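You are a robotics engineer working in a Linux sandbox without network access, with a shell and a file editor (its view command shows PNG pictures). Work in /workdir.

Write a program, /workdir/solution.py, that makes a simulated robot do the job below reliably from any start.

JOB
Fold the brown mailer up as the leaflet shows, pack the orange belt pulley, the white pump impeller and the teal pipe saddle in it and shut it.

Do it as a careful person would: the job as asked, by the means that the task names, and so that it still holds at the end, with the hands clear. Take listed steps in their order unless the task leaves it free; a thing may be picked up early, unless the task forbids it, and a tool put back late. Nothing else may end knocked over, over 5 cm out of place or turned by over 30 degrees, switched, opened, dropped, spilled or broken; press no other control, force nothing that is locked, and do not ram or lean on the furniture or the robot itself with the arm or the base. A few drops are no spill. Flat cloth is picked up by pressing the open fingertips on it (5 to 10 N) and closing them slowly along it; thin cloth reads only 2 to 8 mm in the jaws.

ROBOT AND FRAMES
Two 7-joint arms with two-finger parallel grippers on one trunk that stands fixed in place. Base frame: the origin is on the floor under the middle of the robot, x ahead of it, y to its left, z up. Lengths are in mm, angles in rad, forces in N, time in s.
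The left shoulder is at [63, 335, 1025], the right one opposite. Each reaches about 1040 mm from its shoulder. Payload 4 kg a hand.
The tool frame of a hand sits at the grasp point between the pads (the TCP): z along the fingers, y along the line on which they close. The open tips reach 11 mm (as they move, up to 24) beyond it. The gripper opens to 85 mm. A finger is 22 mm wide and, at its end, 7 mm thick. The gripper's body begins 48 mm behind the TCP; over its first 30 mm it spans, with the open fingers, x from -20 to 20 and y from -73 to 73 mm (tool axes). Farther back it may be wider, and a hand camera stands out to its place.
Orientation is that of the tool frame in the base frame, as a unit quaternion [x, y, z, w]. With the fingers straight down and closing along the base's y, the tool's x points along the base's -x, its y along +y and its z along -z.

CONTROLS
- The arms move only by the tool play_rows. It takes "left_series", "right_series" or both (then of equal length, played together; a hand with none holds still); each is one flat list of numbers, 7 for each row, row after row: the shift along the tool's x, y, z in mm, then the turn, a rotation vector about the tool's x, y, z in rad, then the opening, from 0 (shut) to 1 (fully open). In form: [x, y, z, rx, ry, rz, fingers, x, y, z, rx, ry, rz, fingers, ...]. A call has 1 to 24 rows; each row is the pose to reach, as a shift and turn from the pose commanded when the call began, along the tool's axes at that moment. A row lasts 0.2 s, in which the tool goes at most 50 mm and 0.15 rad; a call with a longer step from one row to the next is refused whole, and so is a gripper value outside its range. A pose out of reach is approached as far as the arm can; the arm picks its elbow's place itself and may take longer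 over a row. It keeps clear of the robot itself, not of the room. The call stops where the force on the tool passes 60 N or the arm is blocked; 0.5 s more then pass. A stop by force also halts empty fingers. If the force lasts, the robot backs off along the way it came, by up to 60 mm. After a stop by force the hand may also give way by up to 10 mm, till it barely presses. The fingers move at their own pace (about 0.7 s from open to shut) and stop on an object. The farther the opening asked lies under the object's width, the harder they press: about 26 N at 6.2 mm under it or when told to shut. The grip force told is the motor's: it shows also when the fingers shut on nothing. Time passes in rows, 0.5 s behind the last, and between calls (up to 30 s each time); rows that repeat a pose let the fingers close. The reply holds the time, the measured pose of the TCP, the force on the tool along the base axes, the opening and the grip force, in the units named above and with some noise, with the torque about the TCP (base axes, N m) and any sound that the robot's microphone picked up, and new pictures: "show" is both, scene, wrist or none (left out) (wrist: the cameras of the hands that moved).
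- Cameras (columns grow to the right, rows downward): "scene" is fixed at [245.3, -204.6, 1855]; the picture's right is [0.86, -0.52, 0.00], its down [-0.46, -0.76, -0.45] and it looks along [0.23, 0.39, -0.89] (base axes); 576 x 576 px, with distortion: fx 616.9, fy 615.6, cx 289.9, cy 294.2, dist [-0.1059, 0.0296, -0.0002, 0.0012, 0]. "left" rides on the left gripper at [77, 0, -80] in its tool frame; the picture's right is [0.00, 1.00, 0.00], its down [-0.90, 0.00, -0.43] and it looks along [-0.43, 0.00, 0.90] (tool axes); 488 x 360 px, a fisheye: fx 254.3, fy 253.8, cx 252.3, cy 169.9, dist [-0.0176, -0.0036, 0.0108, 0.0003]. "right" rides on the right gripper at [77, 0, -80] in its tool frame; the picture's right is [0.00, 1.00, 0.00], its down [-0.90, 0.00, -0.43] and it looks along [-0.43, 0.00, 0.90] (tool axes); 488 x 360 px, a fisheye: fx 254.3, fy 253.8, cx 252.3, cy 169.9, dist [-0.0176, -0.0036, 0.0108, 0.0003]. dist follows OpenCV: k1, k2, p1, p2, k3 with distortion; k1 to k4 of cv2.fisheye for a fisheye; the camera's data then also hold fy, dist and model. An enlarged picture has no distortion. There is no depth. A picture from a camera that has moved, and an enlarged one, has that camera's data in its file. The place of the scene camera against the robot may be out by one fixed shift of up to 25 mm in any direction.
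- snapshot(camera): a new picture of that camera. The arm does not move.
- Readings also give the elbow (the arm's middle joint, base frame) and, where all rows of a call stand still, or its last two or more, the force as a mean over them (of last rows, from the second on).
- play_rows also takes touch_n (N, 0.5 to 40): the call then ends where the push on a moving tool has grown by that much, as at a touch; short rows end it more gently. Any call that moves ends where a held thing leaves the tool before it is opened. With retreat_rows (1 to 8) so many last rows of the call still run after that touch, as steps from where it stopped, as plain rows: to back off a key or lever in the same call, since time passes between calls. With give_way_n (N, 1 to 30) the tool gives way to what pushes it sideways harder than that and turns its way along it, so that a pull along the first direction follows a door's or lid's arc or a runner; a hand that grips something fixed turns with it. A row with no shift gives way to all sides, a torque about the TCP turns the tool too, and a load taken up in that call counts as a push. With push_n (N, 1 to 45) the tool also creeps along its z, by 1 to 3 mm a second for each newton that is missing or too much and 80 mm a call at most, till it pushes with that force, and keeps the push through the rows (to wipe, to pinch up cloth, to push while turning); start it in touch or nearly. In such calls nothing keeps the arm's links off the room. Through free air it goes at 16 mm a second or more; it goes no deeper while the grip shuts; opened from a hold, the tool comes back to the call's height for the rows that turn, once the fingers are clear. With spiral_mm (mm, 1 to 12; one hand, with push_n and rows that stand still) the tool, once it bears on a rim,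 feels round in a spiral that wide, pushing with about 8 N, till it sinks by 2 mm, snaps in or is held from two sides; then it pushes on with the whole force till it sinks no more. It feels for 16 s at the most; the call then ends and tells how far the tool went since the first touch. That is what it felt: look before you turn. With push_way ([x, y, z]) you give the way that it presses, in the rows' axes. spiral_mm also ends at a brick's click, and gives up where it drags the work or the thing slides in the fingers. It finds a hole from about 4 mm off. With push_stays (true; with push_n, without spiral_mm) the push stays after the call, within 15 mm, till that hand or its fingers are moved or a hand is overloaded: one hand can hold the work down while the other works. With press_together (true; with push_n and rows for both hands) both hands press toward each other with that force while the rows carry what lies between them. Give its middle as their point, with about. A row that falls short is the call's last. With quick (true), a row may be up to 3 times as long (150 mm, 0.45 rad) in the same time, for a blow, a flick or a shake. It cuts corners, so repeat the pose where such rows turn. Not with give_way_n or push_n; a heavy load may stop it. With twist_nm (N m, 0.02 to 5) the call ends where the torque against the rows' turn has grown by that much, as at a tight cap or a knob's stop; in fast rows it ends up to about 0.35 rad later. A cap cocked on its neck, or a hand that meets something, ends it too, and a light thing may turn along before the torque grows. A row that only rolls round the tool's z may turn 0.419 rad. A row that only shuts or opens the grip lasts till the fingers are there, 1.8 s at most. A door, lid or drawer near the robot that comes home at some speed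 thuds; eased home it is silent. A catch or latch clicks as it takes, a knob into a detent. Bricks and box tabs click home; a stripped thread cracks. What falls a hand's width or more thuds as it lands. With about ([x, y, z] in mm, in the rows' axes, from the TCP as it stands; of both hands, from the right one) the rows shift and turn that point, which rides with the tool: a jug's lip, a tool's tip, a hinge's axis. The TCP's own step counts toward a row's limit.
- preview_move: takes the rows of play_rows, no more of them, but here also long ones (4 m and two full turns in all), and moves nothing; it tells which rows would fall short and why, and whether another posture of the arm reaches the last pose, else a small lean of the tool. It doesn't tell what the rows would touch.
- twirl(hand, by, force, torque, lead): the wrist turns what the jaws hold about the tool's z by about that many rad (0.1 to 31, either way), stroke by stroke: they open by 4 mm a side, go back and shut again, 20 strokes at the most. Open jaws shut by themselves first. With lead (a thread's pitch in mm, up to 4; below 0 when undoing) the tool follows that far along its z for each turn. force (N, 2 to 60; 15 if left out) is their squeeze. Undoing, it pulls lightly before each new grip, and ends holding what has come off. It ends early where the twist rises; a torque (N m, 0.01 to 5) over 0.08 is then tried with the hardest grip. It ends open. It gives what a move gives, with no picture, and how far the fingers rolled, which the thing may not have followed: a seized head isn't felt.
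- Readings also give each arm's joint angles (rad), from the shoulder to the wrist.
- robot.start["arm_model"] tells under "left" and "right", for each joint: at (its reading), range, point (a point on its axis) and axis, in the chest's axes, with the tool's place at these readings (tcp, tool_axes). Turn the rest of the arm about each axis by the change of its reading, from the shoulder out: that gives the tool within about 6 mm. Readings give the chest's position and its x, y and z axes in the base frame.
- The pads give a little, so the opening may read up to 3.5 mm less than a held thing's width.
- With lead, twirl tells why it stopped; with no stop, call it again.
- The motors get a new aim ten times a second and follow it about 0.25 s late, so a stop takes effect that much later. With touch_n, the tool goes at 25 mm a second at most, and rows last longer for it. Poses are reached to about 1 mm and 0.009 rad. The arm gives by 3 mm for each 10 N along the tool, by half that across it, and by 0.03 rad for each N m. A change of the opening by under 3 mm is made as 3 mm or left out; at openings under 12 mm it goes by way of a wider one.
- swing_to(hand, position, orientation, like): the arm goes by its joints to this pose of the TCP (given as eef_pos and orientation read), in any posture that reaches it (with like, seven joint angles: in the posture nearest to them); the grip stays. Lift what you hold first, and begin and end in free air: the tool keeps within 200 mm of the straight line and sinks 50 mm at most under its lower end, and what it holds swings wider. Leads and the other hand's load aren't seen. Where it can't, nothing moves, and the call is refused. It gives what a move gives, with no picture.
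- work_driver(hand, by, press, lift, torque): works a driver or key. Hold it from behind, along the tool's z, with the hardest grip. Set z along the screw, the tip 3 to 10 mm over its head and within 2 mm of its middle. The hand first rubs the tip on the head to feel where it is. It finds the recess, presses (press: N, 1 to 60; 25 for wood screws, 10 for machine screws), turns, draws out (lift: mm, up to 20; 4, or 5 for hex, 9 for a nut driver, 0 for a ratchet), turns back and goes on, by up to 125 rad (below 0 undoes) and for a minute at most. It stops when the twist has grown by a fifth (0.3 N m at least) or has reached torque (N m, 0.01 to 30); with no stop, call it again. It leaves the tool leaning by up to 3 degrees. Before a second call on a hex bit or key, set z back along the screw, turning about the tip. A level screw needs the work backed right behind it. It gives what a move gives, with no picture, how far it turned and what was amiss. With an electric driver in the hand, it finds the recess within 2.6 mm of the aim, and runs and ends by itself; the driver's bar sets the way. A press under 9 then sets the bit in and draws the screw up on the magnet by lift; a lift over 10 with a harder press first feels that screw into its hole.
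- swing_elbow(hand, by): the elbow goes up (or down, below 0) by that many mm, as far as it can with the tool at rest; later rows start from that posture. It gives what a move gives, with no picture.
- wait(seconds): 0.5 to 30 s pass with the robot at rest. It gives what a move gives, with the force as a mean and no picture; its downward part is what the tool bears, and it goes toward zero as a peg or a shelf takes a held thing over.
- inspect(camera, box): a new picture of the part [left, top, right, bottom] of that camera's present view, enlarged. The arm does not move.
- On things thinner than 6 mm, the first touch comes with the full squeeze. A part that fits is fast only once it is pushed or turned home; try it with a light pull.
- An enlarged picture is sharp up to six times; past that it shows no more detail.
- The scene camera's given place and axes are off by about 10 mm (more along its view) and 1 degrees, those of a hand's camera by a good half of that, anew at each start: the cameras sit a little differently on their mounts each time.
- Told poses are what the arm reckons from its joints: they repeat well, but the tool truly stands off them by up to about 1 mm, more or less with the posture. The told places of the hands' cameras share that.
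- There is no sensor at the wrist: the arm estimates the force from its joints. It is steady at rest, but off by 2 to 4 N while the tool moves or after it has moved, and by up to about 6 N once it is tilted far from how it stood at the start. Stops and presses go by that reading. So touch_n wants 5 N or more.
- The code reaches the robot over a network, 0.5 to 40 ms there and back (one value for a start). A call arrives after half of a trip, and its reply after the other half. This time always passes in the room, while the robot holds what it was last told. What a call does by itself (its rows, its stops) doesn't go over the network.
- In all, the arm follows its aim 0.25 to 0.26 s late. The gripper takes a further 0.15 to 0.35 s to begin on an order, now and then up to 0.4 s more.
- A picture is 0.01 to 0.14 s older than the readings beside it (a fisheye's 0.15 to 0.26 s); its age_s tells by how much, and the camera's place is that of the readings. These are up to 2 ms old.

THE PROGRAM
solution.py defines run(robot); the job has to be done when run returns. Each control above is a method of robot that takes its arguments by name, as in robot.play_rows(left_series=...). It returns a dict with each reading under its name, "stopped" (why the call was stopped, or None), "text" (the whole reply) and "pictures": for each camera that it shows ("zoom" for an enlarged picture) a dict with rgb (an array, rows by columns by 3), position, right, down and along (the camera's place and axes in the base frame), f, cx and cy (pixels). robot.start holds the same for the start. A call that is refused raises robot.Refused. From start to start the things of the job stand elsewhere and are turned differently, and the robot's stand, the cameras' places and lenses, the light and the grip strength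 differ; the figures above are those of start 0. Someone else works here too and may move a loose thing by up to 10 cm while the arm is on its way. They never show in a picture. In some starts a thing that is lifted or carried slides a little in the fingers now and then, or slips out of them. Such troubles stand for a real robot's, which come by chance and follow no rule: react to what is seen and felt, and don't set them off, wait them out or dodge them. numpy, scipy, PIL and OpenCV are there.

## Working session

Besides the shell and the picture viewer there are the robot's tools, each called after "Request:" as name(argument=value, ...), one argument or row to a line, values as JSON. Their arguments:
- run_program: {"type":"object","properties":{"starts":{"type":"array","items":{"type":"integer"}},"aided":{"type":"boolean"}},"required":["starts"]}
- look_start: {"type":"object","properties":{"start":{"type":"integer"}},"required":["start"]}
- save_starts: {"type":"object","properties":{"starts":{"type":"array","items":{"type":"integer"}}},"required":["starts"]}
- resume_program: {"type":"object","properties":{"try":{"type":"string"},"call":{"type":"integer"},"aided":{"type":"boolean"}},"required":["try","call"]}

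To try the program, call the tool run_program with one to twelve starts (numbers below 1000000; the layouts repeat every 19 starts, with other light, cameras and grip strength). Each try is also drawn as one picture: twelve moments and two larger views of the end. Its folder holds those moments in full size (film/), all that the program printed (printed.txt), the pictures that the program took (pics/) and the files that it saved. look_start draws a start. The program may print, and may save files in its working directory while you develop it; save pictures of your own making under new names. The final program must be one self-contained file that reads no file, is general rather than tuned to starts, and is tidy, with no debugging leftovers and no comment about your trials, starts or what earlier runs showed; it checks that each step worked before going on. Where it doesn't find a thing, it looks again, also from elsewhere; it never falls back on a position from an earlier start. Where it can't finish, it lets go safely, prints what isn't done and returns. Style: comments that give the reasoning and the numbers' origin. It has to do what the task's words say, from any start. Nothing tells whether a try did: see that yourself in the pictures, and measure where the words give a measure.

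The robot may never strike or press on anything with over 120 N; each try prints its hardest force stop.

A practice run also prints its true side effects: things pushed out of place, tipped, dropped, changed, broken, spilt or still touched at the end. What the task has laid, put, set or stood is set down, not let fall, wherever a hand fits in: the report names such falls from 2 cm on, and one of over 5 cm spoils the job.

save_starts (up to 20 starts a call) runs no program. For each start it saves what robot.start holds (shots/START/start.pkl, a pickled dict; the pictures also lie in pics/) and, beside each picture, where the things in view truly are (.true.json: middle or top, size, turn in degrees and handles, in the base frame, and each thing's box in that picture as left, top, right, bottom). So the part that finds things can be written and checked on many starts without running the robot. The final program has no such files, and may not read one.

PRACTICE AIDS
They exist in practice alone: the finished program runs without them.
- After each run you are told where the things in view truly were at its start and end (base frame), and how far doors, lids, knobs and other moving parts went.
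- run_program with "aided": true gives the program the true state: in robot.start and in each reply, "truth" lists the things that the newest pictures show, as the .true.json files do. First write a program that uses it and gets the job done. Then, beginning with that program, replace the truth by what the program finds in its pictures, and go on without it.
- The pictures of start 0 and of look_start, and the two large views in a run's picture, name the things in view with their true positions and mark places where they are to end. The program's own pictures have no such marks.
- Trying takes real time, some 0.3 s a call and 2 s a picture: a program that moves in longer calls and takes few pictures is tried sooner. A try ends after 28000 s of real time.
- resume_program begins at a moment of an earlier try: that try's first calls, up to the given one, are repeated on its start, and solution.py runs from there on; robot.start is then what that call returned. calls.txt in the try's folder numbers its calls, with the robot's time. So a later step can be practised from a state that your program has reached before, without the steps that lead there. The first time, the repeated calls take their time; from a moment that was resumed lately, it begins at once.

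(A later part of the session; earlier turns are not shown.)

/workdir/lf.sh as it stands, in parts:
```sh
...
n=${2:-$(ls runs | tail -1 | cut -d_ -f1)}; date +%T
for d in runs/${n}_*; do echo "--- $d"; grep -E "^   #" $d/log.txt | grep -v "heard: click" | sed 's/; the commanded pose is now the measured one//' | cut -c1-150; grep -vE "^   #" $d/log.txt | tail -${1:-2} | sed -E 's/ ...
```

Request:
run_program(
  starts=[100,101,102,106,107,109,110,111,112,113],
  aided=true,
)

```text
start 100: the program ran to its end; ended at 844 s after 382 calls; force stops 0; side effects: none; picture: runs/079_start100/film.png
truly, at the start (base frame, mm): brown mailer middle [444.0, 212.0, 741.0], turned -93.0 degrees; orange belt pulley middle [442.0, -139.0, 752.0], turned -95.0 degrees; brown mailer inside top [448.0, 212.0, 743.0], turned -93.0 degrees; white pump impeller middle [512.0, -146.0, 752.0], turned -95.0 degrees; teal pipe saddle middle [581.0, -152.0, 752.0], turned -95.0 degrees; brown mailer left back ear middle [533.0, 315.0, 741.0], turned to 0.0 degrees (shut 90.0, open 0.0); brown mailer left outer wall middle [449.0, 334.0, 741.0], turned to -0.0 degrees (shut 90.0, open 0.0); brown mailer left wall top middle [451.0, 371.0, 741.0], turned to -0.0 degrees (shut 90.0, open 0.0); brown mailer left lid wing middle [617.0, 306.0, 741.0], turned to 0.0 degrees (shut 90.0, open 0.0); brown mailer back wall middle [529.0, 208.0, 741.0], turned to -0.0 degrees (shut 90.0, open 0.0); brown mailer left inner wall middle [453.0, 408.0, 741.0], turned to -0.0 degrees (shut 90.0, open 0.0); brown mailer lid middle [613.0, 204.0, 741.0], turned to -0.0 degrees (shut 90.0, open 0.0); brown mailer left front ear middle [365.0, 323.0, 741.0], turned to -0.0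 degrees (shut 90.0, open 0.0); brown mailer front wall middle [359.0, 216.0, 741.0], turned to 0.0 degrees (shut 90.0, open 0.0); grey order tray middle [512.0, -146.0, 744.0], turned -95.0 degrees; brown mailer tuck flap middle [693.0, 200.0, 741.0], turned to -0.0 degrees (shut 90.0, open 0.0)
truly, at the end (base frame, mm): brown mailer middle [482.0, 119.0, 741.0], turned -91.0 degrees; orange belt pulley middle [498.0, 78.0, 751.0], turned -69.0 degrees; brown mailer inside top [486.0, 119.0, 743.0], turned -91.0 degrees; teal pipe saddle middle [458.0, 120.0, 751.0], turned 90.0 degrees; grey order tray middle [512.0, -114.0, 744.0], turned -96.0 degrees; brown mailer right wall top middle [481.0, 34.0, 810.0], turned to 90.2 degrees (shut 90.0, open 0.0); brown mailer left wall top middle [483.0, 204.0, 809.0], turned to 92.5 degrees (shut 90.0, open 0.0); blue cloth middle [714.0, 615.0, 763.0], its own corners [[637.0, 638.0, 741.0], [644.0, 526.0, 747.0], [791.0, 649.0, 741.0], [698.0, 676.0, 758.0]], 21% lying open; brown mailer left outer wall middle [483.0, 208.0, 776.0], turned to 89.6 degrees (shut 90.0, open 0.0); brown mailer right outer wall middle [481.0, 31.0, 776.0], turned to 89.6 degrees (shut 90.0, open 0.0); brown mailer left lid wing middle [485.0, 196.0, 782.0], turned to 89.2 degrees (shut 90.0, open 0.0); brown mailer right lid wing middle [483.0, 42.0, 782.0], turned to 89.6 degrees (shut 90.0, open 0.0); brown mailer right front ear middle [451.0, 34.0, 774.0], turned to 89.4 degrees (shut 90.0, open 0.0); brown mailer right inner wall middle [481.0, 38.0, 776.0], turned to 89.2 degrees (shut 90.0, open 0.0); brown mailer left inner wall middle [483.0, 201.0, 776.0], turned to 86.9 degrees (shut 90.0, open 0.0)
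truly, parts that move: brown mailer left back ear turns from 90 (shut) to 0 (open) degrees: 0 at the start, -46.2 to 156.4 on the way, 89.5 at the end; brown mailer left outer wall turns from 90 (shut) to 0 (open) degrees: -0 at the start, -0 to 90.4 on the way, 89.6 at the end; brown mailer left wall top turns from 90 (shut) to 0 (open) degrees: -0 at the start, -0 to 98.4 on the way, 92.5 at the end; brown mailer left lid wing turns from 90 (shut) to 0 (open) degrees: 0 at the start, 0 to 152.2 on the way, 89.2 at the end; brown mailer back wall turns from 90 (shut) to 0 (open) degrees: -0 at the start, -0.3 to 153.1 on the way, 91.1 at the end; brown mailer left inner wall turns from 90 (shut) to 0 (open) degrees: -0 at the start, -0 to 108.1 on the way, 86.9 at the end; brown mailer lid turns from 90 (shut) to 0 (open) degrees: -0 at the start, -29.1 to 91.5 on the way, 91.4 at the end; brown mailer left front ear turns from 90 (shut) to 0 (open) degrees: -0 at the start, -0 to 155 on the way, 89.5 at the end
The mailer is folded, packed and shut.

start 101: the program ran to its end; ended at 906 s after 416 calls; force stops 0; side effects: none; picture: runs/079_start101/film.png
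truly, at the start (base frame, mm): brown mailer middle [447.0, 66.0, 741.0], turned -102.0 degrees; orange belt pulley middle [626.0, -198.0, 752.0], turned 135.0 degrees; brown mailer inside top [451.0, 65.0, 743.0], turned -102.0 degrees; white pump impeller middle [576.0, -248.0, 752.0], turned 135.0 degrees; teal pipe saddle middle [527.0, -296.0, 752.0], turned 135.0 degrees; brown mailer left back ear middle [551.0, 154.0, 741.0], turned to 0.0 degrees (shut 90.0, open 0.0); brown mailer back wall middle [531.0, 48.0, 741.0], turned to -0.0 degrees (shut 90.0, open 0.0); brown mailer left outer wall middle [471.0, 185.0, 741.0], turned to -0.0 degrees (shut 90.0, open 0.0); brown mailer left lid wing middle [633.0, 131.0, 741.0], turned to 0.0 degrees (shut 90.0, open 0.0); brown mailer left wall top middle [479.0, 222.0, 741.0], turned to -0.0 degrees (shut 90.0, open 0.0); grey order tray middle [576.0, -248.0, 744.0], turned 135.0 degrees; brown mailer lid middle [613.0, 31.0, 741.0], turned to -0.0 degrees (shut 90.0, open 0.0); brown mailer left inner wall middle [486.0, 258.0, 741.0], turned to -0.0 degrees (shut 90.0, open 0.0); brown mailer left front ear middle [386.0, 188.0, 741.0], turned to -0.0 degrees (shut 90.0, open 0.0); brown mailer front wall middle [363.0, 83.0, 741.0], turned to 0.0 degrees (shut 90.0, open 0.0); brown mailer right back ear middle [507.0, -57.0, 741.0], turned to 0.0 degrees (shut 90.0, open 0.0)
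truly, at the end (base frame, mm): brown mailer middle [484.0, 121.0, 741.0], turned -90.0 degrees; orange belt pulley middle [500.0, 80.0, 751.0], turned -167.0 degrees; brown mailer inside top [488.0, 121.0, 743.0], turned -90.0 degrees; teal pipe saddle middle [467.0, 121.0, 751.0], turned -90.0 degrees; grey order tray middle [576.0, -248.0, 744.0], turned 135.0 degrees; brown mailer left wall top middle [484.0, 207.0, 809.0], turned to 93.3 degrees (shut 90.0, open 0.0); brown mailer right wall top middle [485.0, 36.0, 809.0], turned to 91.7 degrees (shut 90.0, open 0.0); blue cloth middle [714.0, 565.0, 763.0], its own corners [[637.0, 589.0, 741.0], [644.0, 476.0, 747.0], [791.0, 599.0, 741.0], [698.0, 627.0, 758.0]], 21% lying open; brown mailer left outer wall middle [484.0, 210.0, 776.0], turned to 89.6 degrees (shut 90.0, open 0.0); brown mailer right outer wall middle [485.0, 33.0, 776.0], turned to 89.6 degrees (shut 90.0, open 0.0); brown mailer left lid wing middle [486.0, 199.0, 782.0], turned to 89.1 degrees (shut 90.0, open 0.0); brown mailer right front ear middle [456.0, 36.0, 774.0], turned to 89.4 degrees (shut 90.0, open 0.0); brown mailer right lid wing middle [487.0, 44.0, 782.0], turned to 89.1 degrees (shut 90.0, open 0.0); brown mailer left inner wall middle [484.0, 203.0, 776.0], turned to 86.1 degrees (shut 90.0, open 0.0); brown mailer right inner wall middle [485.0, 40.0, 776.0], turned to 87.7 degrees (shut 90.0, open 0.0)
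truly, parts that move: brown mailer left back ear turns from 90 (shut) to 0 (open) degrees: 0 at the start, -49.1 to 155.3 on the way, 89.5 at the end; brown mailer back wall turns from 90 (shut) to 0 (open) degrees: -0 at the start, -0.1 to 153.8 on the way, 91.1 at the end; brown mailer left outer wall turns from 90 (shut) to 0 (open) degrees: -0 at the start, -0 to 90.3 on the way, 89.6 at the end; brown mailer left lid wing turns from 90 (shut) to 0 (open) degrees: 0 at the start, 0 to 151.6 on the way, 89.1 at the end; brown mailer left wall top turns from 90 (shut) to 0 (open) degrees: -0 at the start, -0 to 98.6 on the way, 93.3 at the end; brown mailer lid turns from 90 (shut) to 0 (open) degrees: -0 at the start, -30.3 to 91.5 on the way, 91.4 at the end; brown mailer left inner wall turns from 90 (shut) to 0 (open) degrees: -0 at the start, -0 to 109 on the way, 86.1 at the end; brown mailer left front ear turns from 90 (shut) to 0 (open) degrees: -0 at the start, -0 to 158.1 on the way, 89.6 at the end
The mailer is folded, packed and shut.

start 102: the program ran to its end; ended at 837 s after 383 calls; force stops 0; side effects: none; picture: runs/079_start102/film.png
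truly, at the start (base frame, mm): brown mailer middle [454.0, 176.0, 741.0], turned -84.0 degrees; orange belt pulley middle [704.0, -168.0, 752.0], turned 92.0 degrees; brown mailer inside top [458.0, 176.0, 743.0], turned -84.0 degrees; white pump impeller middle [634.0, -171.0, 752.0], turned 92.0 degrees; teal pipe saddle middle [565.0, -173.0, 752.0], turned 92.0 degrees; brown mailer back wall middle [539.0, 185.0, 741.0], turned to -0.0 degrees (shut 90.0, open 0.0); brown mailer left back ear middle [526.0, 291.0, 741.0], turned to 0.0 degrees (shut 90.0, open 0.0); brown mailer left outer wall middle [441.0, 297.0, 741.0], turned to -0.0 degrees (shut 90.0, open 0.0); brown mailer lid middle [622.0, 193.0, 741.0], turned to -0.0 degrees (shut 90.0, open 0.0); brown mailer right back ear middle [549.0, 77.0, 741.0], turned to 0.0 degrees (shut 90.0, open 0.0); brown mailer front wall middle [369.0, 167.0, 741.0], turned to -0.0 degrees (shut 90.0, open 0.0); brown mailer left lid wing middle [611.0, 295.0, 741.0], turned to 0.0 degrees (shut 90.0, open 0.0); brown mailer left wall top middle [437.0, 335.0, 741.0], turned to -0.0 degrees (shut 90.0, open 0.0); brown mailer right outer wall middle [467.0, 54.0, 741.0], turned to -0.0 degrees (shut 90.0, open 0.0); brown mailer left front ear middle [359.0, 274.0, 741.0], turned to -0.0 degrees (shut 90.0, open 0.0); brown mailer right lid wing middle [632.0, 92.0, 741.0], turned to 0.0 degrees (shut 90.0, open 0.0)
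truly, at the end (base frame, mm): brown mailer middle [483.0, 120.0, 741.0], turned -91.0 degrees; orange belt pulley middle [499.0, 79.0, 751.0], turned 176.0 degrees; brown mailer inside top [487.0, 120.0, 743.0], turned -91.0 degrees; teal pipe saddle middle [465.0, 120.0, 751.0], turned -91.0 degrees; grey order tray middle [634.0, -171.0, 744.0], turned 92.0 degrees; brown mailer right wall top middle [482.0, 35.0, 809.0], turned to 90.8 degrees (shut 90.0, open 0.0); brown mailer left wall top middle [484.0, 205.0, 809.0], turned to 92.3 degrees (shut 90.0, open 0.0); brown mailer right outer wall middle [482.0, 32.0, 776.0], turned to 89.6 degrees (shut 90.0, open 0.0); brown mailer left outer wall middle [484.0, 209.0, 776.0], turned to 89.6 degrees (shut 90.0, open 0.0); brown mailer right lid wing middle [484.0, 43.0, 782.0], turned to 89.1 degrees (shut 90.0, open 0.0); brown mailer right inner wall middle [482.0, 39.0, 776.0], turned to 88.6 degrees (shut 90.0, open 0.0); brown mailer left lid wing middle [486.0, 197.0, 782.0], turned to 90.1 degrees (shut 90.0, open 0.0); blue cloth middle [763.0, 615.0, 763.0], its own corners [[687.0, 639.0, 741.0], [694.0, 526.0, 747.0], [841.0, 649.0, 741.0], [748.0, 677.0, 758.0]], 21% lying open
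truly, parts that move: brown mailer back wall turns from 90 (shut) to 0 (open) degrees: -0 at the start, -3.6 to 153.9 on the way, 91.1 at the end; brown mailer left back ear turns from 90 (shut) to 0 (open) degrees: 0 at the start, -49.3 to 154.9 on the way, 89.5 at the end; brown mailer left outer wall turns from 90 (shut) to 0 (open) degrees: -0 at the start, -0 to 90.4 on the way, 89.6 at the end; brown mailer lid turns from 90 (shut) to 0 (open) degrees: -0 at the start, -29.9 to 91.5 on the way, 91.4 at the end; brown mailer right back ear turns from 90 (shut) to 0 (open) degrees: 0 at the start, -49.3 to 154.7 on the way, 89.5 at the end; brown mailer front wall turns from 90 (shut) to 0 (open) degrees: -0 at the start, -16.8 to 92.4 on the way, 89.3 at the end; brown mailer left lid wing turns from 90 (shut) to 0 (open) degrees: 0 at the start, 0 to 154.1 on the way, 90.1 at the end; brown mailer left wall top turns from 90 (shut) to 0 (open) degrees: -0 at the start, -0 to 98.5 on the way, 92.3 at the end
The mailer is folded, packed and shut.

start 106: the program ran to its end; ended at 864 s after 394 calls; force stops 0; side effects: none; picture: runs/079_start106/film.png
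truly, at the start (base frame, mm): brown mailer middle [450.0, 6.0, 741.0], turned -118.0 degrees; orange belt pulley middle [615.0, -310.0, 752.0], turned 89.0 degrees; brown mailer inside top [453.0, 4.0, 743.0], turned -118.0 degrees; white pump impeller middle [545.0, -309.0, 752.0], turned 89.0 degrees; teal pipe saddle middle [475.0, -307.0, 752.0], turned 89.0 degrees; brown mailer front wall middle [374.0, 46.0, 741.0], turned to 0.0 degrees (shut 90.0, open 0.0); brown mailer left outer wall middle [507.0, 114.0, 741.0], turned to -0.0 degrees (shut 90.0, open 0.0); brown mailer back wall middle [525.0, -34.0, 741.0], turned to -0.0 degrees (shut 90.0, open 0.0); brown mailer left front ear middle [426.0, 141.0, 741.0], turned to -0.0 degrees (shut 90.0, open 0.0); brown mailer left back ear middle [574.0, 62.0, 741.0], turned to 0.0 degrees (shut 90.0, open 0.0); brown mailer left wall top middle [524.0, 147.0, 741.0], turned to -0.0 degrees (shut 90.0, open 0.0); brown mailer right outer wall middle [392.0, -102.0, 741.0], turned to -0.0 degrees (shut 90.0, open 0.0); brown mailer right front ear middle [325.0, -50.0, 741.0], turned to -0.0 degrees (shut 90.0, open 0.0); brown mailer left inner wall middle [541.0, 180.0, 741.0], turned to -0.0 degrees (shut 90.0, open 0.0); brown mailer right back ear middle [474.0, -128.0, 741.0], turned to 0.0 degrees (shut 90.0, open 0.0); brown mailer lid middle [599.0, -73.0, 741.0], turned to -0.0 degrees (shut 90.0, open 0.0)
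truly, at the end (base frame, mm): brown mailer middle [486.0, 118.0, 741.0], turned -91.0 degrees; orange belt pulley middle [500.0, 78.0, 751.0], turned 144.0 degrees; brown mailer inside top [490.0, 118.0, 743.0], turned -91.0 degrees; teal pipe saddle middle [470.0, 119.0, 751.0], turned -90.0 degrees; grey order tray middle [545.0, -309.0, 744.0], turned 89.0 degrees; blue cloth middle [664.0, 515.0, 763.0], its own corners [[587.0, 539.0, 741.0], [594.0, 426.0, 747.0], [741.0, 549.0, 741.0], [648.0, 577.0, 758.0]], 21% lying open; brown mailer left wall top middle [486.0, 203.0, 809.0], turned to 92.8 degrees (shut 90.0, open 0.0); brown mailer right wall top middle [485.0, 33.0, 809.0], turned to 91.1 degrees (shut 90.0, open 0.0); brown mailer left outer wall middle [486.0, 207.0, 776.0], turned to 89.6 degrees (shut 90.0, open 0.0); brown mailer right outer wall middle [485.0, 30.0, 776.0], turned to 89.6 degrees (shut 90.0, open 0.0); brown mailer left lid wing middle [488.0, 195.0, 782.0], turned to 90.4 degrees (shut 90.0, open 0.0); brown mailer left inner wall middle [486.0, 200.0, 776.0], turned to 86.6 degrees (shut 90.0, open 0.0); brown mailer right lid wing middle [487.0, 41.0, 782.0], turned to 89.1 degrees (shut 90.0, open 0.0); brown mailer right front ear middle [456.0, 33.0, 774.0], turned to 89.4 degrees (shut 90.0, open 0.0); brown mailer right inner wall middle [485.0, 37.0, 776.0], turned to 88.3 degrees (shut 90.0, open 0.0)
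truly, parts that move: brown mailer front wall turns from 90 (shut) to 0 (open) degrees: 0 at the start, -15.3 to 90.9 on the way, 89.3 at the end; brown mailer left outer wall turns from 90 (shut) to 0 (open) degrees: -0 at the start, -0 to 90.3 on the way, 89.6 at the end; brown mailer back wall turns from 90 (shut) to 0 (open) degrees: -0 at the start, -0.1 to 153.9 on the way, 91.1 at the end; brown mailer left front ear turns from 90 (shut) to 0 (open) degrees: -0 at the start, -0 to 155 on the way, 89.5 at the end; brown mailer left back ear turns from 90 (shut) to 0 (open) degrees: 0 at the start, -49.4 to 158.2 on the way, 89.5 at the end; brown mailer left wall top turns from 90 (shut) to 0 (open) degrees: -0 at the start, -0 to 99 on the way, 92.8 at the end; brown mailer right outer wall turns from 90 (shut) to 0 (open) degrees: -0 at the start, -0.1 to 90.4 on the way, 89.6 at the end; brown mailer right front ear turns from 90 (shut) to 0 (open) degrees: -0 at the start, -0 to 156.6 on the way, 89.4 at the end
The mailer is folded, packed and shut.

start 107: the program ran to its end; ended at 839 s after 391 calls; force stops 0; side effects: none; picture: runs/079_start107/film.png
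truly, at the start (base frame, mm): brown mailer middle [453.0, 98.0, 741.0], turned -48.0 degrees; orange belt pulley middle [599.0, -322.0, 752.0], turned 25.0 degrees; brown mailer inside top [456.0, 101.0, 743.0], turned -48.0 degrees; white pump impeller middle [570.0, -259.0, 752.0], turned 25.0 degrees; teal pipe saddle middle [541.0, -196.0, 752.0], turned 25.0 degrees; brown mailer back wall middle [517.0, 155.0, 741.0], turned to -0.0 degrees (shut 90.0, open 0.0); brown mailer lid middle [580.0, 211.0, 741.0], turned to -0.0 degrees (shut 90.0, open 0.0); grey order tray middle [570.0, -259.0, 744.0], turned 25.0 degrees; brown mailer left back ear middle [444.0, 235.0, 741.0], turned to 0.0 degrees (shut 90.0, open 0.0); brown mailer left lid wing middle [512.0, 287.0, 741.0], turned to 0.0 degrees (shut 90.0, open 0.0); brown mailer right back ear middle [587.0, 74.0, 741.0], turned to 0.0 degrees (shut 90.0, open 0.0); brown mailer right lid wing middle [647.0, 134.0, 741.0], turned to 0.0 degrees (shut 90.0, open 0.0); brown mailer left outer wall middle [372.0, 190.0, 741.0], turned to -0.0 degrees (shut 90.0, open 0.0); brown mailer tuck flap middle [640.0, 264.0, 741.0], turned to -0.0 degrees (shut 90.0, open 0.0); brown mailer right outer wall middle [534.0, 7.0, 741.0], turned to -0.0 degrees (shut 90.0, open 0.0); brown mailer left wall top middle [347.0, 218.0, 741.0], turned to -0.0 degrees (shut 90.0, open 0.0)
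truly, at the end (base frame, mm): brown mailer middle [483.0, 118.0, 741.0], turned -90.0 degrees; orange belt pulley middle [496.0, 77.0, 751.0], turned 83.0 degrees; brown mailer inside top [487.0, 118.0, 743.0], turned -90.0 degrees; teal pipe saddle middle [457.0, 117.0, 751.0], turned 90.0 degrees; grey order tray middle [570.0, -259.0, 744.0], turned 25.0 degrees; blue cloth middle [664.0, 565.0, 763.0], its own corners [[587.0, 589.0, 741.0], [594.0, 476.0, 747.0], [741.0, 599.0, 741.0], [648.0, 627.0, 758.0]], 21% lying open; brown mailer right wall top middle [482.0, 33.0, 809.0], turned to 91.2 degrees (shut 90.0, open 0.0); brown mailer left wall top middle [484.0, 204.0, 809.0], turned to 93.4 degrees (shut 90.0, open 0.0); brown mailer right outer wall middle [482.0, 30.0, 776.0], turned to 89.6 degrees (shut 90.0, open 0.0); brown mailer left outer wall middle [484.0, 207.0, 776.0], turned to 89.6 degrees (shut 90.0, open 0.0); brown mailer right lid wing middle [484.0, 41.0, 782.0], turned to 89.1 degrees (shut 90.0, open 0.0); brown mailer right front ear middle [453.0, 33.0, 774.0], turned to 89.4 degrees (shut 90.0, open 0.0); brown mailer left lid wing middle [485.0, 196.0, 782.0], turned to 89.1 degrees (shut 90.0, open 0.0); brown mailer right inner wall middle [482.0, 37.0, 776.0], turned to 88.2 degrees (shut 90.0, open 0.0); brown mailer left inner wall middle [484.0, 200.0, 776.0], turned to 86.0 degrees (shut 90.0, open 0.0)
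truly, parts that move: brown mailer back wall turns from 90 (shut) to 0 (open) degrees: -0 at the start, -0 to 154.9 on the way, 91.1 at the end; brown mailer lid turns from 90 (shut) to 0 (open) degrees: -0 at the start, -32.2 to 91.5 on the way, 91.4 at the end; brown mailer left back ear turns from 90 (shut) to 0 (open) degrees: 0 at the start, -52.9 to 153.4 on the way, 89.5 at the end; brown mailer left lid wing turns from 90 (shut) to 0 (open) degrees: 0 at the start, 0 to 149.5 on the way, 89.1 at the end; brown mailer right back ear turns from 90 (shut) to 0 (open) degrees: 0 at the start, -52.9 to 156.4 on the way, 89.5 at the end; brown mailer right lid wing turns from 90 (shut) to 0 (open) degrees: 0 at the start, -11.3 to 152.6 on the way, 89.1 at the end; brown mailer left outer wall turns from 90 (shut) to 0 (open) degrees: -0 at the start, -0 to 90.3 on the way, 89.6 at the end; brown mailer tuck flap turns from 90 (shut) to 0 (open) degrees: -0 at the start, -2 to 124.4 on the way, 88.2 at the end
The mailer is folded, packed and shut.

start 109: the program ran to its end; ended at 851 s after 383 calls; force stops 0; side effects: none; picture: runs/079_start109/film.png
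truly, at the start (base frame, mm): brown mailer middle [416.0, 256.0, 741.0], turned -104.0 degrees; orange belt pulley middle [597.0, -94.0, 752.0], turned -150.0 degrees; brown mailer inside top [420.0, 255.0, 743.0], turned -104.0 degrees; white pump impeller middle [632.0, -155.0, 752.0], turned -150.0 degrees; teal pipe saddle middle [667.0, -215.0, 752.0], turned -150.0 degrees; brown mailer back wall middle [499.0, 235.0, 741.0], turned to -0.0 degrees (shut 90.0, open 0.0); brown mailer left back ear middle [524.0, 340.0, 741.0], turned to 0.0 degrees (shut 90.0, open 0.0); brown mailer lid middle [580.0, 215.0, 741.0], turned to -0.0 degrees (shut 90.0, open 0.0); brown mailer left outer wall middle [446.0, 375.0, 741.0], turned to -0.0 degrees (shut 90.0, open 0.0); brown mailer right back ear middle [471.0, 131.0, 741.0], turned to 0.0 degrees (shut 90.0, open 0.0); brown mailer left lid wing middle [605.0, 314.0, 741.0], turned to 0.0 degrees (shut 90.0, open 0.0); brown mailer front wall middle [333.0, 277.0, 741.0], turned to -0.0 degrees (shut 90.0, open 0.0); brown mailer left wall top middle [455.0, 411.0, 741.0], turned to -0.0 degrees (shut 90.0, open 0.0); brown mailer right outer wall middle [386.0, 138.0, 741.0], turned to -0.0 degrees (shut 90.0, open 0.0); brown mailer right lid wing middle [554.0, 116.0, 741.0], turned to 0.0 degrees (shut 90.0, open 0.0); brown mailer left front ear middle [361.0, 381.0, 741.0], turned to -0.0 degrees (shut 90.0, open 0.0)
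truly, at the end (base frame, mm): brown mailer middle [484.0, 119.0, 741.0], turned -91.0 degrees; orange belt pulley middle [499.0, 79.0, 751.0], turned -31.0 degrees; brown mailer inside top [488.0, 119.0, 743.0], turned -91.0 degrees; teal pipe saddle middle [469.0, 122.0, 751.0], turned -91.0 degrees; grey order tray middle [632.0, -155.0, 744.0], turned -150.0 degrees; brown mailer right wall top middle [482.0, 34.0, 809.0], turned to 90.6 degrees (shut 90.0, open 0.0); brown mailer left wall top middle [486.0, 204.0, 809.0], turned to 93.3 degrees (shut 90.0, open 0.0); brown mailer right outer wall middle [482.0, 31.0, 776.0], turned to 89.6 degrees (shut 90.0, open 0.0); brown mailer left outer wall middle [486.0, 208.0, 776.0], turned to 89.6 degrees (shut 90.0, open 0.0); brown mailer right lid wing middle [484.0, 42.0, 782.0], turned to 89.2 degrees (shut 90.0, open 0.0); brown mailer right front ear middle [453.0, 35.0, 774.0], turned to 89.4 degrees (shut 90.0, open 0.0); brown mailer right inner wall middle [482.0, 38.0, 776.0], turned to 88.8 degrees (shut 90.0, open 0.0); brown mailer left lid wing middle [488.0, 197.0, 782.0], turned to 89.2 degrees (shut 90.0, open 0.0); brown mailer left inner wall middle [486.0, 201.0, 776.0], turned to 86.0 degrees (shut 90.0, open 0.0); blue cloth middle [714.0, 665.0, 763.0], its own corners [[637.0, 688.0, 741.0], [644.0, 576.0, 747.0], [791.0, 699.0, 741.0], [698.0, 726.0, 758.0]], 21% lying open
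truly, parts that move: brown mailer back wall turns from 90 (shut) to 0 (open) degrees: -0 at the start, -0.1 to 154 on the way, 91.1 at the end; brown mailer left back ear turns from 90 (shut) to 0 (open) degrees: 0 at the start, -49.7 to 155.8 on the way, 89.5 at the end; brown mailer lid turns from 90 (shut) to 0 (open) degrees: -0 at the start, -30.5 to 91.5 on the way, 91.4 at the end; brown mailer left outer wall turns from 90 (shut) to 0 (open) degrees: -0 at the start, -0 to 90.4 on the way, 89.6 at the end; brown mailer right back ear turns from 90 (shut) to 0 (open) degrees: 0 at the start, -49.7 to 153.7 on the way, 89.5 at the end; brown mailer left lid wing turns from 90 (shut) to 0 (open) degrees: 0 at the start, 0 to 152.9 on the way, 89.2 at the end; brown mailer front wall turns from 90 (shut) to 0 (open) degrees: -0 at the start, -15.5 to 90.5 on the way, 89.3 at the end; brown mailer left wall top turns from 90 (shut) to 0 (open) degrees: -0 at the start, -0 to 99 on the way, 93.3 at the end
The mailer is folded, packed and shut.

start 110: the program ran to its end; ended at 921 s after 416 calls; force stops 0; side effects: none; picture: runs/079_start110/film.png
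truly, at the start (base frame, mm): brown mailer middle [479.0, 160.0, 741.0], turned -87.0 degrees; orange belt pulley middle [561.0, -140.0, 752.0], turned -89.0 degrees; brown mailer inside top [483.0, 160.0, 743.0], turned -87.0 degrees; white pump impeller middle [631.0, -139.0, 752.0], turned -89.0 degrees; teal pipe saddle middle [701.0, -137.0, 752.0], turned -89.0 degrees; brown mailer left back ear middle [556.0, 273.0, 741.0], turned to 0.0 degrees (shut 90.0, open 0.0); brown mailer left outer wall middle [472.0, 282.0, 741.0], turned to -0.0 degrees (shut 90.0, open 0.0); brown mailer left lid wing middle [641.0, 272.0, 741.0], turned to 0.0 degrees (shut 90.0, open 0.0); brown mailer left wall top middle [469.0, 320.0, 741.0], turned to -0.0 degrees (shut 90.0, open 0.0); brown mailer left inner wall middle [467.0, 356.0, 741.0], turned to -0.0 degrees (shut 90.0, open 0.0); brown mailer back wall middle [564.0, 165.0, 741.0], turned to -0.0 degrees (shut 90.0, open 0.0); brown mailer lid middle [648.0, 170.0, 741.0], turned to -0.0 degrees (shut 90.0, open 0.0); brown mailer left front ear middle [389.0, 263.0, 741.0], turned to -0.0 degrees (shut 90.0, open 0.0); brown mailer tuck flap middle [728.0, 175.0, 741.0], turned to -0.0 degrees (shut 90.0, open 0.0); brown mailer front wall middle [394.0, 155.0, 741.0], turned to 0.0 degrees (shut 90.0, open 0.0); grey order tray middle [631.0, -139.0, 744.0], turned -89.0 degrees
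truly, at the end (base frame, mm): brown mailer middle [483.0, 121.0, 741.0], turned -91.0 degrees; orange belt pulley middle [498.0, 82.0, 751.0], turned -64.0 degrees; brown mailer inside top [487.0, 121.0, 743.0], turned -91.0 degrees; teal pipe saddle middle [456.0, 123.0, 751.0], turned 89.0 degrees; grey order tray middle [631.0, -139.0, 744.0], turned -89.0 degrees; brown mailer right wall top middle [481.0, 36.0, 809.0], turned to 91.0 degrees (shut 90.0, open 0.0); brown mailer left wall top middle [484.0, 207.0, 809.0], turned to 93.1 degrees (shut 90.0, open 0.0); blue cloth middle [713.0, 615.0, 763.0], its own corners [[637.0, 639.0, 741.0], [644.0, 526.0, 747.0], [791.0, 649.0, 741.0], [698.0, 677.0, 758.0]], 21% lying open; brown mailer right outer wall middle [481.0, 33.0, 776.0], turned to 89.6 degrees (shut 90.0, open 0.0); brown mailer left outer wall middle [484.0, 210.0, 776.0], turned to 89.6 degrees (shut 90.0, open 0.0); brown mailer right lid wing middle [483.0, 44.0, 782.0], turned to 89.1 degrees (shut 90.0, open 0.0); brown mailer right inner wall middle [481.0, 40.0, 776.0], turned to 88.4 degrees (shut 90.0, open 0.0); brown mailer left lid wing middle [486.0, 199.0, 782.0], turned to 89.3 degrees (shut 90.0, open 0.0); brown mailer left inner wall middle [484.0, 203.0, 776.0], turned to 86.3 degrees (shut 90.0, open 0.0)
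truly, parts that move: brown mailer left back ear turns from 90 (shut) to 0 (open) degrees: 0 at the start, -48.6 to 153 on the way, 89.5 at the end; brown mailer left outer wall turns from 90 (shut) to 0 (open) degrees: -0 at the start, -0.2 to 90.3 on the way, 89.6 at the end; brown mailer left lid wing turns from 90 (shut) to 0 (open) degrees: 0 at the start, 0 to 152.8 on the way, 89.3 at the end; brown mailer left wall top turns from 90 (shut) to 0 (open) degrees: -0 at the start, -0 to 99.3 on the way, 93.1 at the end; brown mailer left inner wall turns from 90 (shut) to 0 (open) degrees: -0 at the start, -0 to 109 on the way, 86.3 at the end; brown mailer back wall turns from 90 (shut) to 0 (open) degrees: -0 at the start, -0 to 153.7 on the way, 91.1 at the end; brown mailer lid turns from 90 (shut) to 0 (open) degrees: -0 at the start, -30.3 to 91.5 on the way, 91.4 at the end; brown mailer left front ear turns from 90 (shut) to 0 (open) degrees: -0 at the start, -0 to 159.4 on the way, 89.4 at the end
The mailer is folded, packed and shut.

start 111: the program ran to its end; ended at 848 s after 382 calls; force stops 0; side effects: none; picture: runs/079_start111/film.png
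truly, at the start (base frame, mm): brown mailer middle [432.0, 213.0, 741.0], turned -121.0 degrees; orange belt pulley middle [469.0, -156.0, 752.0], turned -101.0 degrees; brown mailer inside top [435.0, 211.0, 743.0], turned -121.0 degrees; white pump impeller middle [538.0, -169.0, 752.0], turned -101.0 degrees; teal pipe saddle middle [606.0, -183.0, 752.0], turned -101.0 degrees; brown mailer left outer wall middle [496.0, 318.0, 741.0], turned to -0.0 degrees (shut 90.0, open 0.0); brown mailer left back ear middle [560.0, 261.0, 741.0], turned to 0.0 degrees (shut 90.0, open 0.0); brown mailer back wall middle [505.0, 168.0, 741.0], turned to -0.0 degrees (shut 90.0, open 0.0); grey order tray middle [538.0, -169.0, 744.0], turned -101.0 degrees; brown mailer left wall top middle [515.0, 350.0, 741.0], turned to -0.0 degrees (shut 90.0, open 0.0); brown mailer left front ear middle [416.0, 349.0, 741.0], turned to -0.0 degrees (shut 90.0, open 0.0); brown mailer front wall middle [359.0, 258.0, 741.0], turned to 0.0 degrees (shut 90.0, open 0.0); brown mailer left inner wall middle [534.0, 381.0, 741.0], turned to -0.0 degrees (shut 90.0, open 0.0); brown mailer left lid wing middle [629.0, 212.0, 741.0], turned to 0.0 degrees (shut 90.0, open 0.0); brown mailer lid middle [576.0, 125.0, 741.0], turned to -0.0 degrees (shut 90.0, open 0.0); brown mailer right back ear middle [447.0, 78.0, 741.0], turned to 0.0 degrees (shut 90.0, open 0.0)
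truly, at the end (base frame, mm): brown mailer middle [482.0, 119.0, 741.0], turned -92.0 degrees; orange belt pulley middle [496.0, 77.0, 751.0], turned -79.0 degrees; brown mailer inside top [486.0, 119.0, 743.0], turned -92.0 degrees; teal pipe saddle middle [457.0, 120.0, 751.0], turned 88.0 degrees; grey order tray middle [538.0, -169.0, 744.0], turned -101.0 degrees; brown mailer right wall top middle [479.0, 34.0, 809.0], turned to 90.8 degrees (shut 90.0, open 0.0); brown mailer left wall top middle [486.0, 204.0, 809.0], turned to 92.6 degrees (shut 90.0, open 0.0); brown mailer right outer wall middle [479.0, 30.0, 776.0], turned to 89.6 degrees (shut 90.0, open 0.0); brown mailer left outer wall middle [486.0, 207.0, 776.0], turned to 89.6 degrees (shut 90.0, open 0.0); brown mailer right lid wing middle [481.0, 41.0, 782.0], turned to 89.1 degrees (shut 90.0, open 0.0); brown mailer right front ear middle [450.0, 35.0, 774.0], turned to 89.4 degrees (shut 90.0, open 0.0); brown mailer right inner wall middle [479.0, 37.0, 776.0], turned to 88.6 degrees (shut 90.0, open 0.0); brown mailer left lid wing middle [488.0, 196.0, 782.0], turned to 89.1 degrees (shut 90.0, open 0.0); brown mailer left inner wall middle [486.0, 200.0, 776.0], turned to 86.8 degrees (shut 90.0, open 0.0); blue cloth middle [713.0, 665.0, 763.0], its own corners [[637.0, 689.0, 741.0], [644.0, 576.0, 747.0], [791.0, 699.0, 741.0], [698.0, 727.0, 758.0]], 21% lying open
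truly, parts that move: brown mailer left outer wall turns from 90 (shut) to 0 (open) degrees: -0 at the start, -0 to 90.4 on the way, 89.6 at the end; brown mailer left back ear turns from 90 (shut) to 0 (open) degrees: 0 at the start, -52.1 to 157.4 on the way, 89.5 at the end; brown mailer back wall turns from 90 (shut) to 0 (open) degrees: -0 at the start, -3 to 154.7 on the way, 91.1 at the end; brown mailer left wall top turns from 90 (shut) to 0 (open) degrees: -0 at the start, -0 to 99.4 on the way, 92.6 at the end; brown mailer left front ear turns from 90 (shut) to 0 (open) degrees: -0 at the start, -0 to 157.7 on the way, 89.5 at the end; brown mailer front wall turns from 90 (shut) to 0 (open) degrees: 0 at the start, -16.1 to 92.7 on the way, 89.3 at the end; brown mailer left inner wall turns from 90 (shut) to 0 (open) degrees: -0 at the start, -0 to 108.9 on the way, 86.8 at the end; brown mailer left lid wing turns from 90 (shut) to 0 (open) degrees: 0 at the start, 0 to 151.6 on the way, 89.1 at the end
The mailer is folded, packed and shut.

start 112: the program ran to its end; ended at 842 s after 383 calls; force stops 0; side effects: none; picture: runs/079_start112/film.png
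truly, at the start (base frame, mm): brown mailer middle [423.0, 126.0, 741.0], turned -130.0 degrees; orange belt pulley middle [446.0, -186.0, 752.0], turned -90.0 degrees; brown mailer inside top [426.0, 124.0, 743.0], turned -130.0 degrees; white pump impeller middle [516.0, -186.0, 752.0], turned -90.0 degrees; teal pipe saddle middle [585.0, -185.0, 752.0], turned -90.0 degrees; brown mailer back wall middle [489.0, 71.0, 741.0], turned to -0.0 degrees (shut 90.0, open 0.0); brown mailer front wall middle [357.0, 181.0, 741.0], turned to 0.0 degrees (shut 90.0, open 0.0); brown mailer left outer wall middle [501.0, 220.0, 741.0], turned to -0.0 degrees (shut 90.0, open 0.0); brown mailer left back ear middle [556.0, 155.0, 741.0], turned to 0.0 degrees (shut 90.0, open 0.0); brown mailer left front ear middle [427.0, 263.0, 741.0], turned to -0.0 degrees (shut 90.0, open 0.0); brown mailer right outer wall middle [344.0, 32.0, 741.0], turned to -0.0 degrees (shut 90.0, open 0.0); brown mailer right back ear middle [419.0, -10.0, 741.0], turned to 0.0 degrees (shut 90.0, open 0.0); brown mailer left wall top middle [525.0, 249.0, 741.0], turned to -0.0 degrees (shut 90.0, open 0.0); brown mailer right front ear middle [289.0, 97.0, 741.0], turned to -0.0 degrees (shut 90.0, open 0.0); brown mailer lid middle [553.0, 18.0, 741.0], turned to -0.0 degrees (shut 90.0, open 0.0); brown mailer right wall top middle [321.0, 3.0, 741.0], turned to -0.0 degrees (shut 90.0, open 0.0)
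truly, at the end (base frame, mm): brown mailer middle [482.0, 121.0, 741.0], turned -91.0 degrees; orange belt pulley middle [499.0, 83.0, 751.0], turned -63.0 degrees; brown mailer inside top [486.0, 121.0, 743.0], turned -91.0 degrees; teal pipe saddle middle [455.0, 121.0, 751.0], turned 91.0 degrees; grey order tray middle [515.0, -156.0, 744.0], turned -90.0 degrees; blue cloth middle [613.0, 615.0, 763.0], its own corners [[537.0, 639.0, 741.0], [544.0, 526.0, 747.0], [691.0, 649.0, 741.0], [598.0, 677.0, 758.0]], 21% lying open; brown mailer left wall top middle [483.0, 206.0, 809.0], turned to 92.8 degrees (shut 90.0, open 0.0); brown mailer right wall top middle [482.0, 36.0, 809.0], turned to 91.4 degrees (shut 90.0, open 0.0); brown mailer left outer wall middle [483.0, 210.0, 776.0], turned to 89.6 degrees (shut 90.0, open 0.0); brown mailer right outer wall middle [482.0, 33.0, 776.0], turned to 89.6 degrees (shut 90.0, open 0.0); brown mailer left lid wing middle [485.0, 199.0, 783.0], turned to 89.1 degrees (shut 90.0, open 0.0); brown mailer right lid wing middle [484.0, 44.0, 783.0], turned to 89.6 degrees (shut 90.0, open 0.0); brown mailer right inner wall middle [482.0, 40.0, 776.0], turned to 88.0 degrees (shut 90.0, open 0.0)
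truly, parts that move: brown mailer back wall turns from 90 (shut) to 0 (open) degrees: -0 at the start, -0 to 154.5 on the way, 90.9 at the end; brown mailer front wall turns from 90 (shut) to 0 (open) degrees: 0 at the start, -15.9 to 91 on the way, 89.4 at the end; brown mailer left outer wall turns from 90 (shut) to 0 (open) degrees: -0 at the start, -0 to 90.3 on the way, 89.6 at the end; brown mailer left back ear turns from 90 (shut) to 0 (open) degrees: 0 at the start, -51.3 to 155.3 on the way, 89.5 at the end; brown mailer left front ear turns from 90 (shut) to 0 (open) degrees: -0 at the start, -0 to 157.4 on the way, 89.5 at the end; brown mailer right outer wall turns from 90 (shut) to 0 (open) degrees: -0 at the start, -0.1 to 90.4 on the way, 89.6 at the end; brown mailer right back ear turns from 90 (shut) to 0 (open) degrees: 0 at the start, -51.3 to 153.1 on the way, 89.4 at the end; brown mailer left wall top turns from 90 (shut) to 0 (open) degrees: -0 at the start, -0 to 98.6 on the way, 92.8 at the end
The mailer is folded, packed and shut.

start 113: the program ran to its end; ended at 854 s after 384 calls; force stops 0; side effects: none; picture: runs/079_start113/film.png
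truly, at the start (base frame, mm): brown mailer middle [419.0, 193.0, 741.0], turned -153.0 degrees; orange belt pulley middle [502.0, -339.0, 752.0], turned -11.0 degrees; brown mailer inside top [421.0, 190.0, 743.0], turned -153.0 degrees; white pump impeller middle [516.0, -270.0, 752.0], turned -11.0 degrees; teal pipe saddle middle [530.0, -202.0, 752.0], turned -11.0 degrees; brown mailer left back ear middle [553.0, 167.0, 741.0], turned to 0.0 degrees (shut 90.0, open 0.0); brown mailer left outer wall middle [528.0, 249.0, 741.0], turned to -0.0 degrees (shut 90.0, open 0.0); brown mailer back wall middle [458.0, 117.0, 741.0], turned to -0.0 degrees (shut 90.0, open 0.0); brown mailer left wall top middle [562.0, 265.0, 741.0], turned to -0.0 degrees (shut 90.0, open 0.0); brown mailer left lid wing middle [586.0, 88.0, 741.0], turned to 0.0 degrees (shut 90.0, open 0.0); brown mailer left inner wall middle [594.0, 282.0, 741.0], turned to -0.0 degrees (shut 90.0, open 0.0); brown mailer left front ear middle [477.0, 317.0, 741.0], turned to -0.0 degrees (shut 90.0, open 0.0); brown mailer lid middle [495.0, 42.0, 741.0], turned to -0.0 degrees (shut 90.0, open 0.0); brown mailer front wall middle [381.0, 269.0, 741.0], turned to 0.0 degrees (shut 90.0, open 0.0); brown mailer right back ear middle [361.0, 70.0, 741.0], turned to 0.0 degrees (shut 90.0, open 0.0); brown mailer right outer wall middle [310.0, 138.0, 741.0], turned to -0.0 degrees (shut 90.0, open 0.0)
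truly, at the end (base frame, mm): brown mailer middle [482.0, 118.0, 741.0], turned -91.0 degrees; orange belt pulley middle [495.0, 76.0, 751.0], turned 43.0 degrees; brown mailer inside top [486.0, 118.0, 743.0], turned -91.0 degrees; teal pipe saddle middle [454.0, 118.0, 751.0], turned 90.0 degrees; grey order tray middle [516.0, -270.0, 744.0], turned -11.0 degrees; blue cloth middle [664.0, 565.0, 763.0], its own corners [[587.0, 588.0, 741.0], [594.0, 476.0, 747.0], [741.0, 599.0, 741.0], [648.0, 626.0, 758.0]], 21% lying open; brown mailer right wall top middle [481.0, 33.0, 809.0], turned to 90.6 degrees (shut 90.0, open 0.0); brown mailer left wall top middle [483.0, 203.0, 809.0], turned to 92.5 degrees (shut 90.0, open 0.0); brown mailer left outer wall middle [483.0, 207.0, 776.0], turned to 89.6 degrees (shut 90.0, open 0.0); brown mailer right lid wing middle [483.0, 41.0, 782.0], turned to 89.1 degrees (shut 90.0, open 0.0); brown mailer right inner wall middle [481.0, 37.0, 776.0], turned to 88.8 degrees (shut 90.0, open 0.0); brown mailer left lid wing middle [485.0, 196.0, 782.0], turned to 89.2 degrees (shut 90.0, open 0.0); brown mailer left inner wall middle [483.0, 200.0, 776.0], turned to 86.9 degrees (shut 90.0, open 0.0)
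truly, parts that move: brown mailer left back ear turns from 90 (shut) to 0 (open) degrees: 0 at the start, -50.4 to 159.6 on the way, 89.5 at the end; brown mailer left outer wall turns from 90 (shut) to 0 (open) degrees: -0 at the start, -0 to 90.3 on the way, 89.6 at the end; brown mailer back wall turns from 90 (shut) to 0 (open) degrees: -0 at the start, -0 to 154.2 on the way, 91.1 at the end; brown mailer left wall top turns from 90 (shut) to 0 (open) degrees: -0 at the start, -0 to 98.5 on the way, 92.5 at the end; brown mailer left lid wing turns from 90 (shut) to 0 (open) degrees: 0 at the start, 0 to 152.7 on the way, 89.2 at the end; brown mailer left inner wall turns from 90 (shut) to 0 (open) degrees: -0 at the start, -0 to 110.1 on the way, 86.9 at the end; brown mailer left front ear turns from 90 (shut) to 0 (open) degrees: -0 at the start, -0 to 157.1 on the way, 89.4 at the end; brown mailer lid turns from 90 (shut) to 0 (open) degrees: -0 at the start, -31.1 to 91.5 on the way, 91.4 at the end
The mailer is folded, packed and shut.
```

```bash
cd /workdir; for d in runs/079_*; do echo "--- $d"; grep -E "^   #|FAILED|Trouble|RETRY|Error" $d/log.txt | grep -v "heard: click" | sed 's/; the commanded pose is now the measured one//' | cut -c1-170; done
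```

```text
--- runs/079_start100
--- runs/079_start101
--- runs/079_start102
   #217 margin 0.08 ['g', 'pack', 'aim_at']
--- runs/079_start106
   #164 stopped in row 13 (right hand): the held thing left the tool
--- runs/079_start107
   #208 stopped in row 1 (left hand): the held thing left the tool
--- runs/079_start109
   #163 stopped in row 5 (right hand): the held thing left the tool
   #372 stopped in row 24 (right hand): the held thing left the tool
--- runs/079_start110
   #404 stopped in row 24 (right hand): the held thing left the tool
   #405 stopped in row 6 (right hand): the held thing left the tool
--- runs/079_start111
   #371 stopped in row 24 (right hand): the held thing left the tool
--- runs/079_start112
--- runs/079_start113
   #373 stopped in row 24 (right hand): the held thing left the tool
```

```bash
cd /workdir; python3 - <<'E'
import pickle,numpy as np
for r in (100,112,101,110):
    D=pickle.load(open(f'runs/079_start{r}/pics.pkl','rb')); last={}
    for d in D:
        for k,t in d['truth'].items():
            if any(w in k for w in('tray','pulley','impeller','saddle','cloth','leaf')):
                c=np.array(t.get('centre',[0,0,0]))
                if k in last and np.abs(c-last[k]).max()>3: print(r,d['n'],k,last[k],c)
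                last[k]=c
E
for s in 100 101 110; do grep "==" runs/079_start$s/log.txt | awk '{printf "%s:%s ",$1,$3}'; echo; done
```

```text
100 176 orange belt pulley [ 442. -139.  752.] [443. -89. 752.]
100 176 white pump impeller [ 512. -146.  752.] [ 511. -115.  752.]
100 176 teal pipe saddle [ 581. -152.  752.] [ 580. -121.  752.]
100 176 grey order tray [ 512. -146.  744.] [ 513. -117.  744.]
100 229 orange belt pulley [443. -89. 752.] [482. 120. 892.]
100 236 orange belt pulley [482. 120. 892.] [497.  80. 751.]
100 253 white pump impeller [ 512. -114.  752.] [488. 121. 893.]
100 260 white pump impeller [488. 121. 893.] [499. 164. 751.]
100 278 teal pipe saddle [ 581. -121.  752.] [484. 122. 892.]
100 285 teal pipe saddle [484. 122. 892.] [456. 121. 751.]
100 301 white pump impeller [499. 164. 751.] [499. 160. 751.]
112 177 orange belt pulley [ 446. -186.  752.] [ 448. -138.  752.]
112 177 white pump impeller [ 516. -186.  752.] [ 515. -157.  752.]
112 177 teal pipe saddle [ 585. -185.  752.] [ 585. -157.  752.]
112 177 grey order tray [ 516. -186.  744.] [ 516. -158.  744.]
112 230 orange belt pulley [ 448. -138.  752.] [486. 120. 894.]
112 237 orange belt pulley [486. 120. 894.] [496.  82. 751.]
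112 254 white pump impeller [ 515. -157.  752.] [486. 121. 886.]
112 261 white pump impeller [486. 121. 886.] [498. 165. 751.]
112 279 teal pipe saddle [ 585. -157.  752.] [478. 119. 890.]
112 286 teal pipe saddle [478. 119. 890.] [452. 123. 751.]
101 263 orange belt pulley [ 626. -198.  752.] [485. 119. 892.]
101 270 orange belt pulley [485. 119. 892.] [497.  81. 751.]
101 287 white pump impeller [ 576. -248.  752.] [486. 121. 891.]
101 294 white pump impeller [486. 121. 891.] [496. 160. 751.]
101 312 teal pipe saddle [ 527. -296.  752.] [490. 122. 892.]
101 319 teal pipe saddle [490. 122. 892.] [464. 122. 751.]
110 262 orange belt pulley [ 561. -140.  752.] [486. 119. 893.]
110 269 orange belt pulley [486. 119. 893.] [496.  83. 751.]
110 286 white pump impeller [ 631. -139.  752.] [486. 122. 892.]
110 293 white pump impeller [486. 122. 892.] [497. 162. 751.]
110 311 teal pipe saddle [ 701. -137.  752.] [480. 123. 891.]
110 318 teal pipe saddle [480. 123. 891.] [453. 123. 751.]
#41:survey #71:take_front_wall #80:fold_back_wall #81:make_room_for_sides #94:overbend_back_wall #113:fold_ears #122:hand_over #141:fold_ears #146:nudge_back_wall #170:fold_side #179:take_side #182:let_go #206:fold_side #212:make_room_for_packing #236:pack #260:pack #285:pack #286:retire #295:take_side #295:back_to_bench #312:bend_tuck #326:fold_wing #335:take_side #338:let_go #352:fold_wing #360:press_left_wall #363:let_go #380:shut_lid #381:retire #382:retire 
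#41:survey #105:take_front_wall #114:fold_back_wall #115:make_room_for_sides #128:overbend_back_wall #147:fold_ears #156:hand_over #175:fold_ears #180:nudge_back_wall #204:fold_side #213:take_side #216:let_go #240:fold_side #246:make_room_for_packing #270:pack #294:pack #319:pack #320:retire #329:take_side #329:back_to_bench #346:bend_tuck #360:fold_wing #369:take_side #372:let_go #386:fold_wing #394:press_left_wall #397:let_go #414:shut_lid #415:retire #416:retire 
#41:survey #104:take_front_wall #113:fold_back_wall #114:make_room_for_sides #127:overbend_back_wall #146:fold_ears #155:hand_over #174:fold_ears #179:nudge_back_wall #203:fold_side #212:take_side #215:let_go #239:fold_side #245:make_room_for_packing #269:pack #293:pack #318:pack #319:retire #328:take_side #328:back_to_bench #345:bend_tuck #359:fold_wing #368:take_side #371:let_go #385:fold_wing #393:press_left_wall #396:let_go #414:shut_lid #415:retire #416:retire 
```

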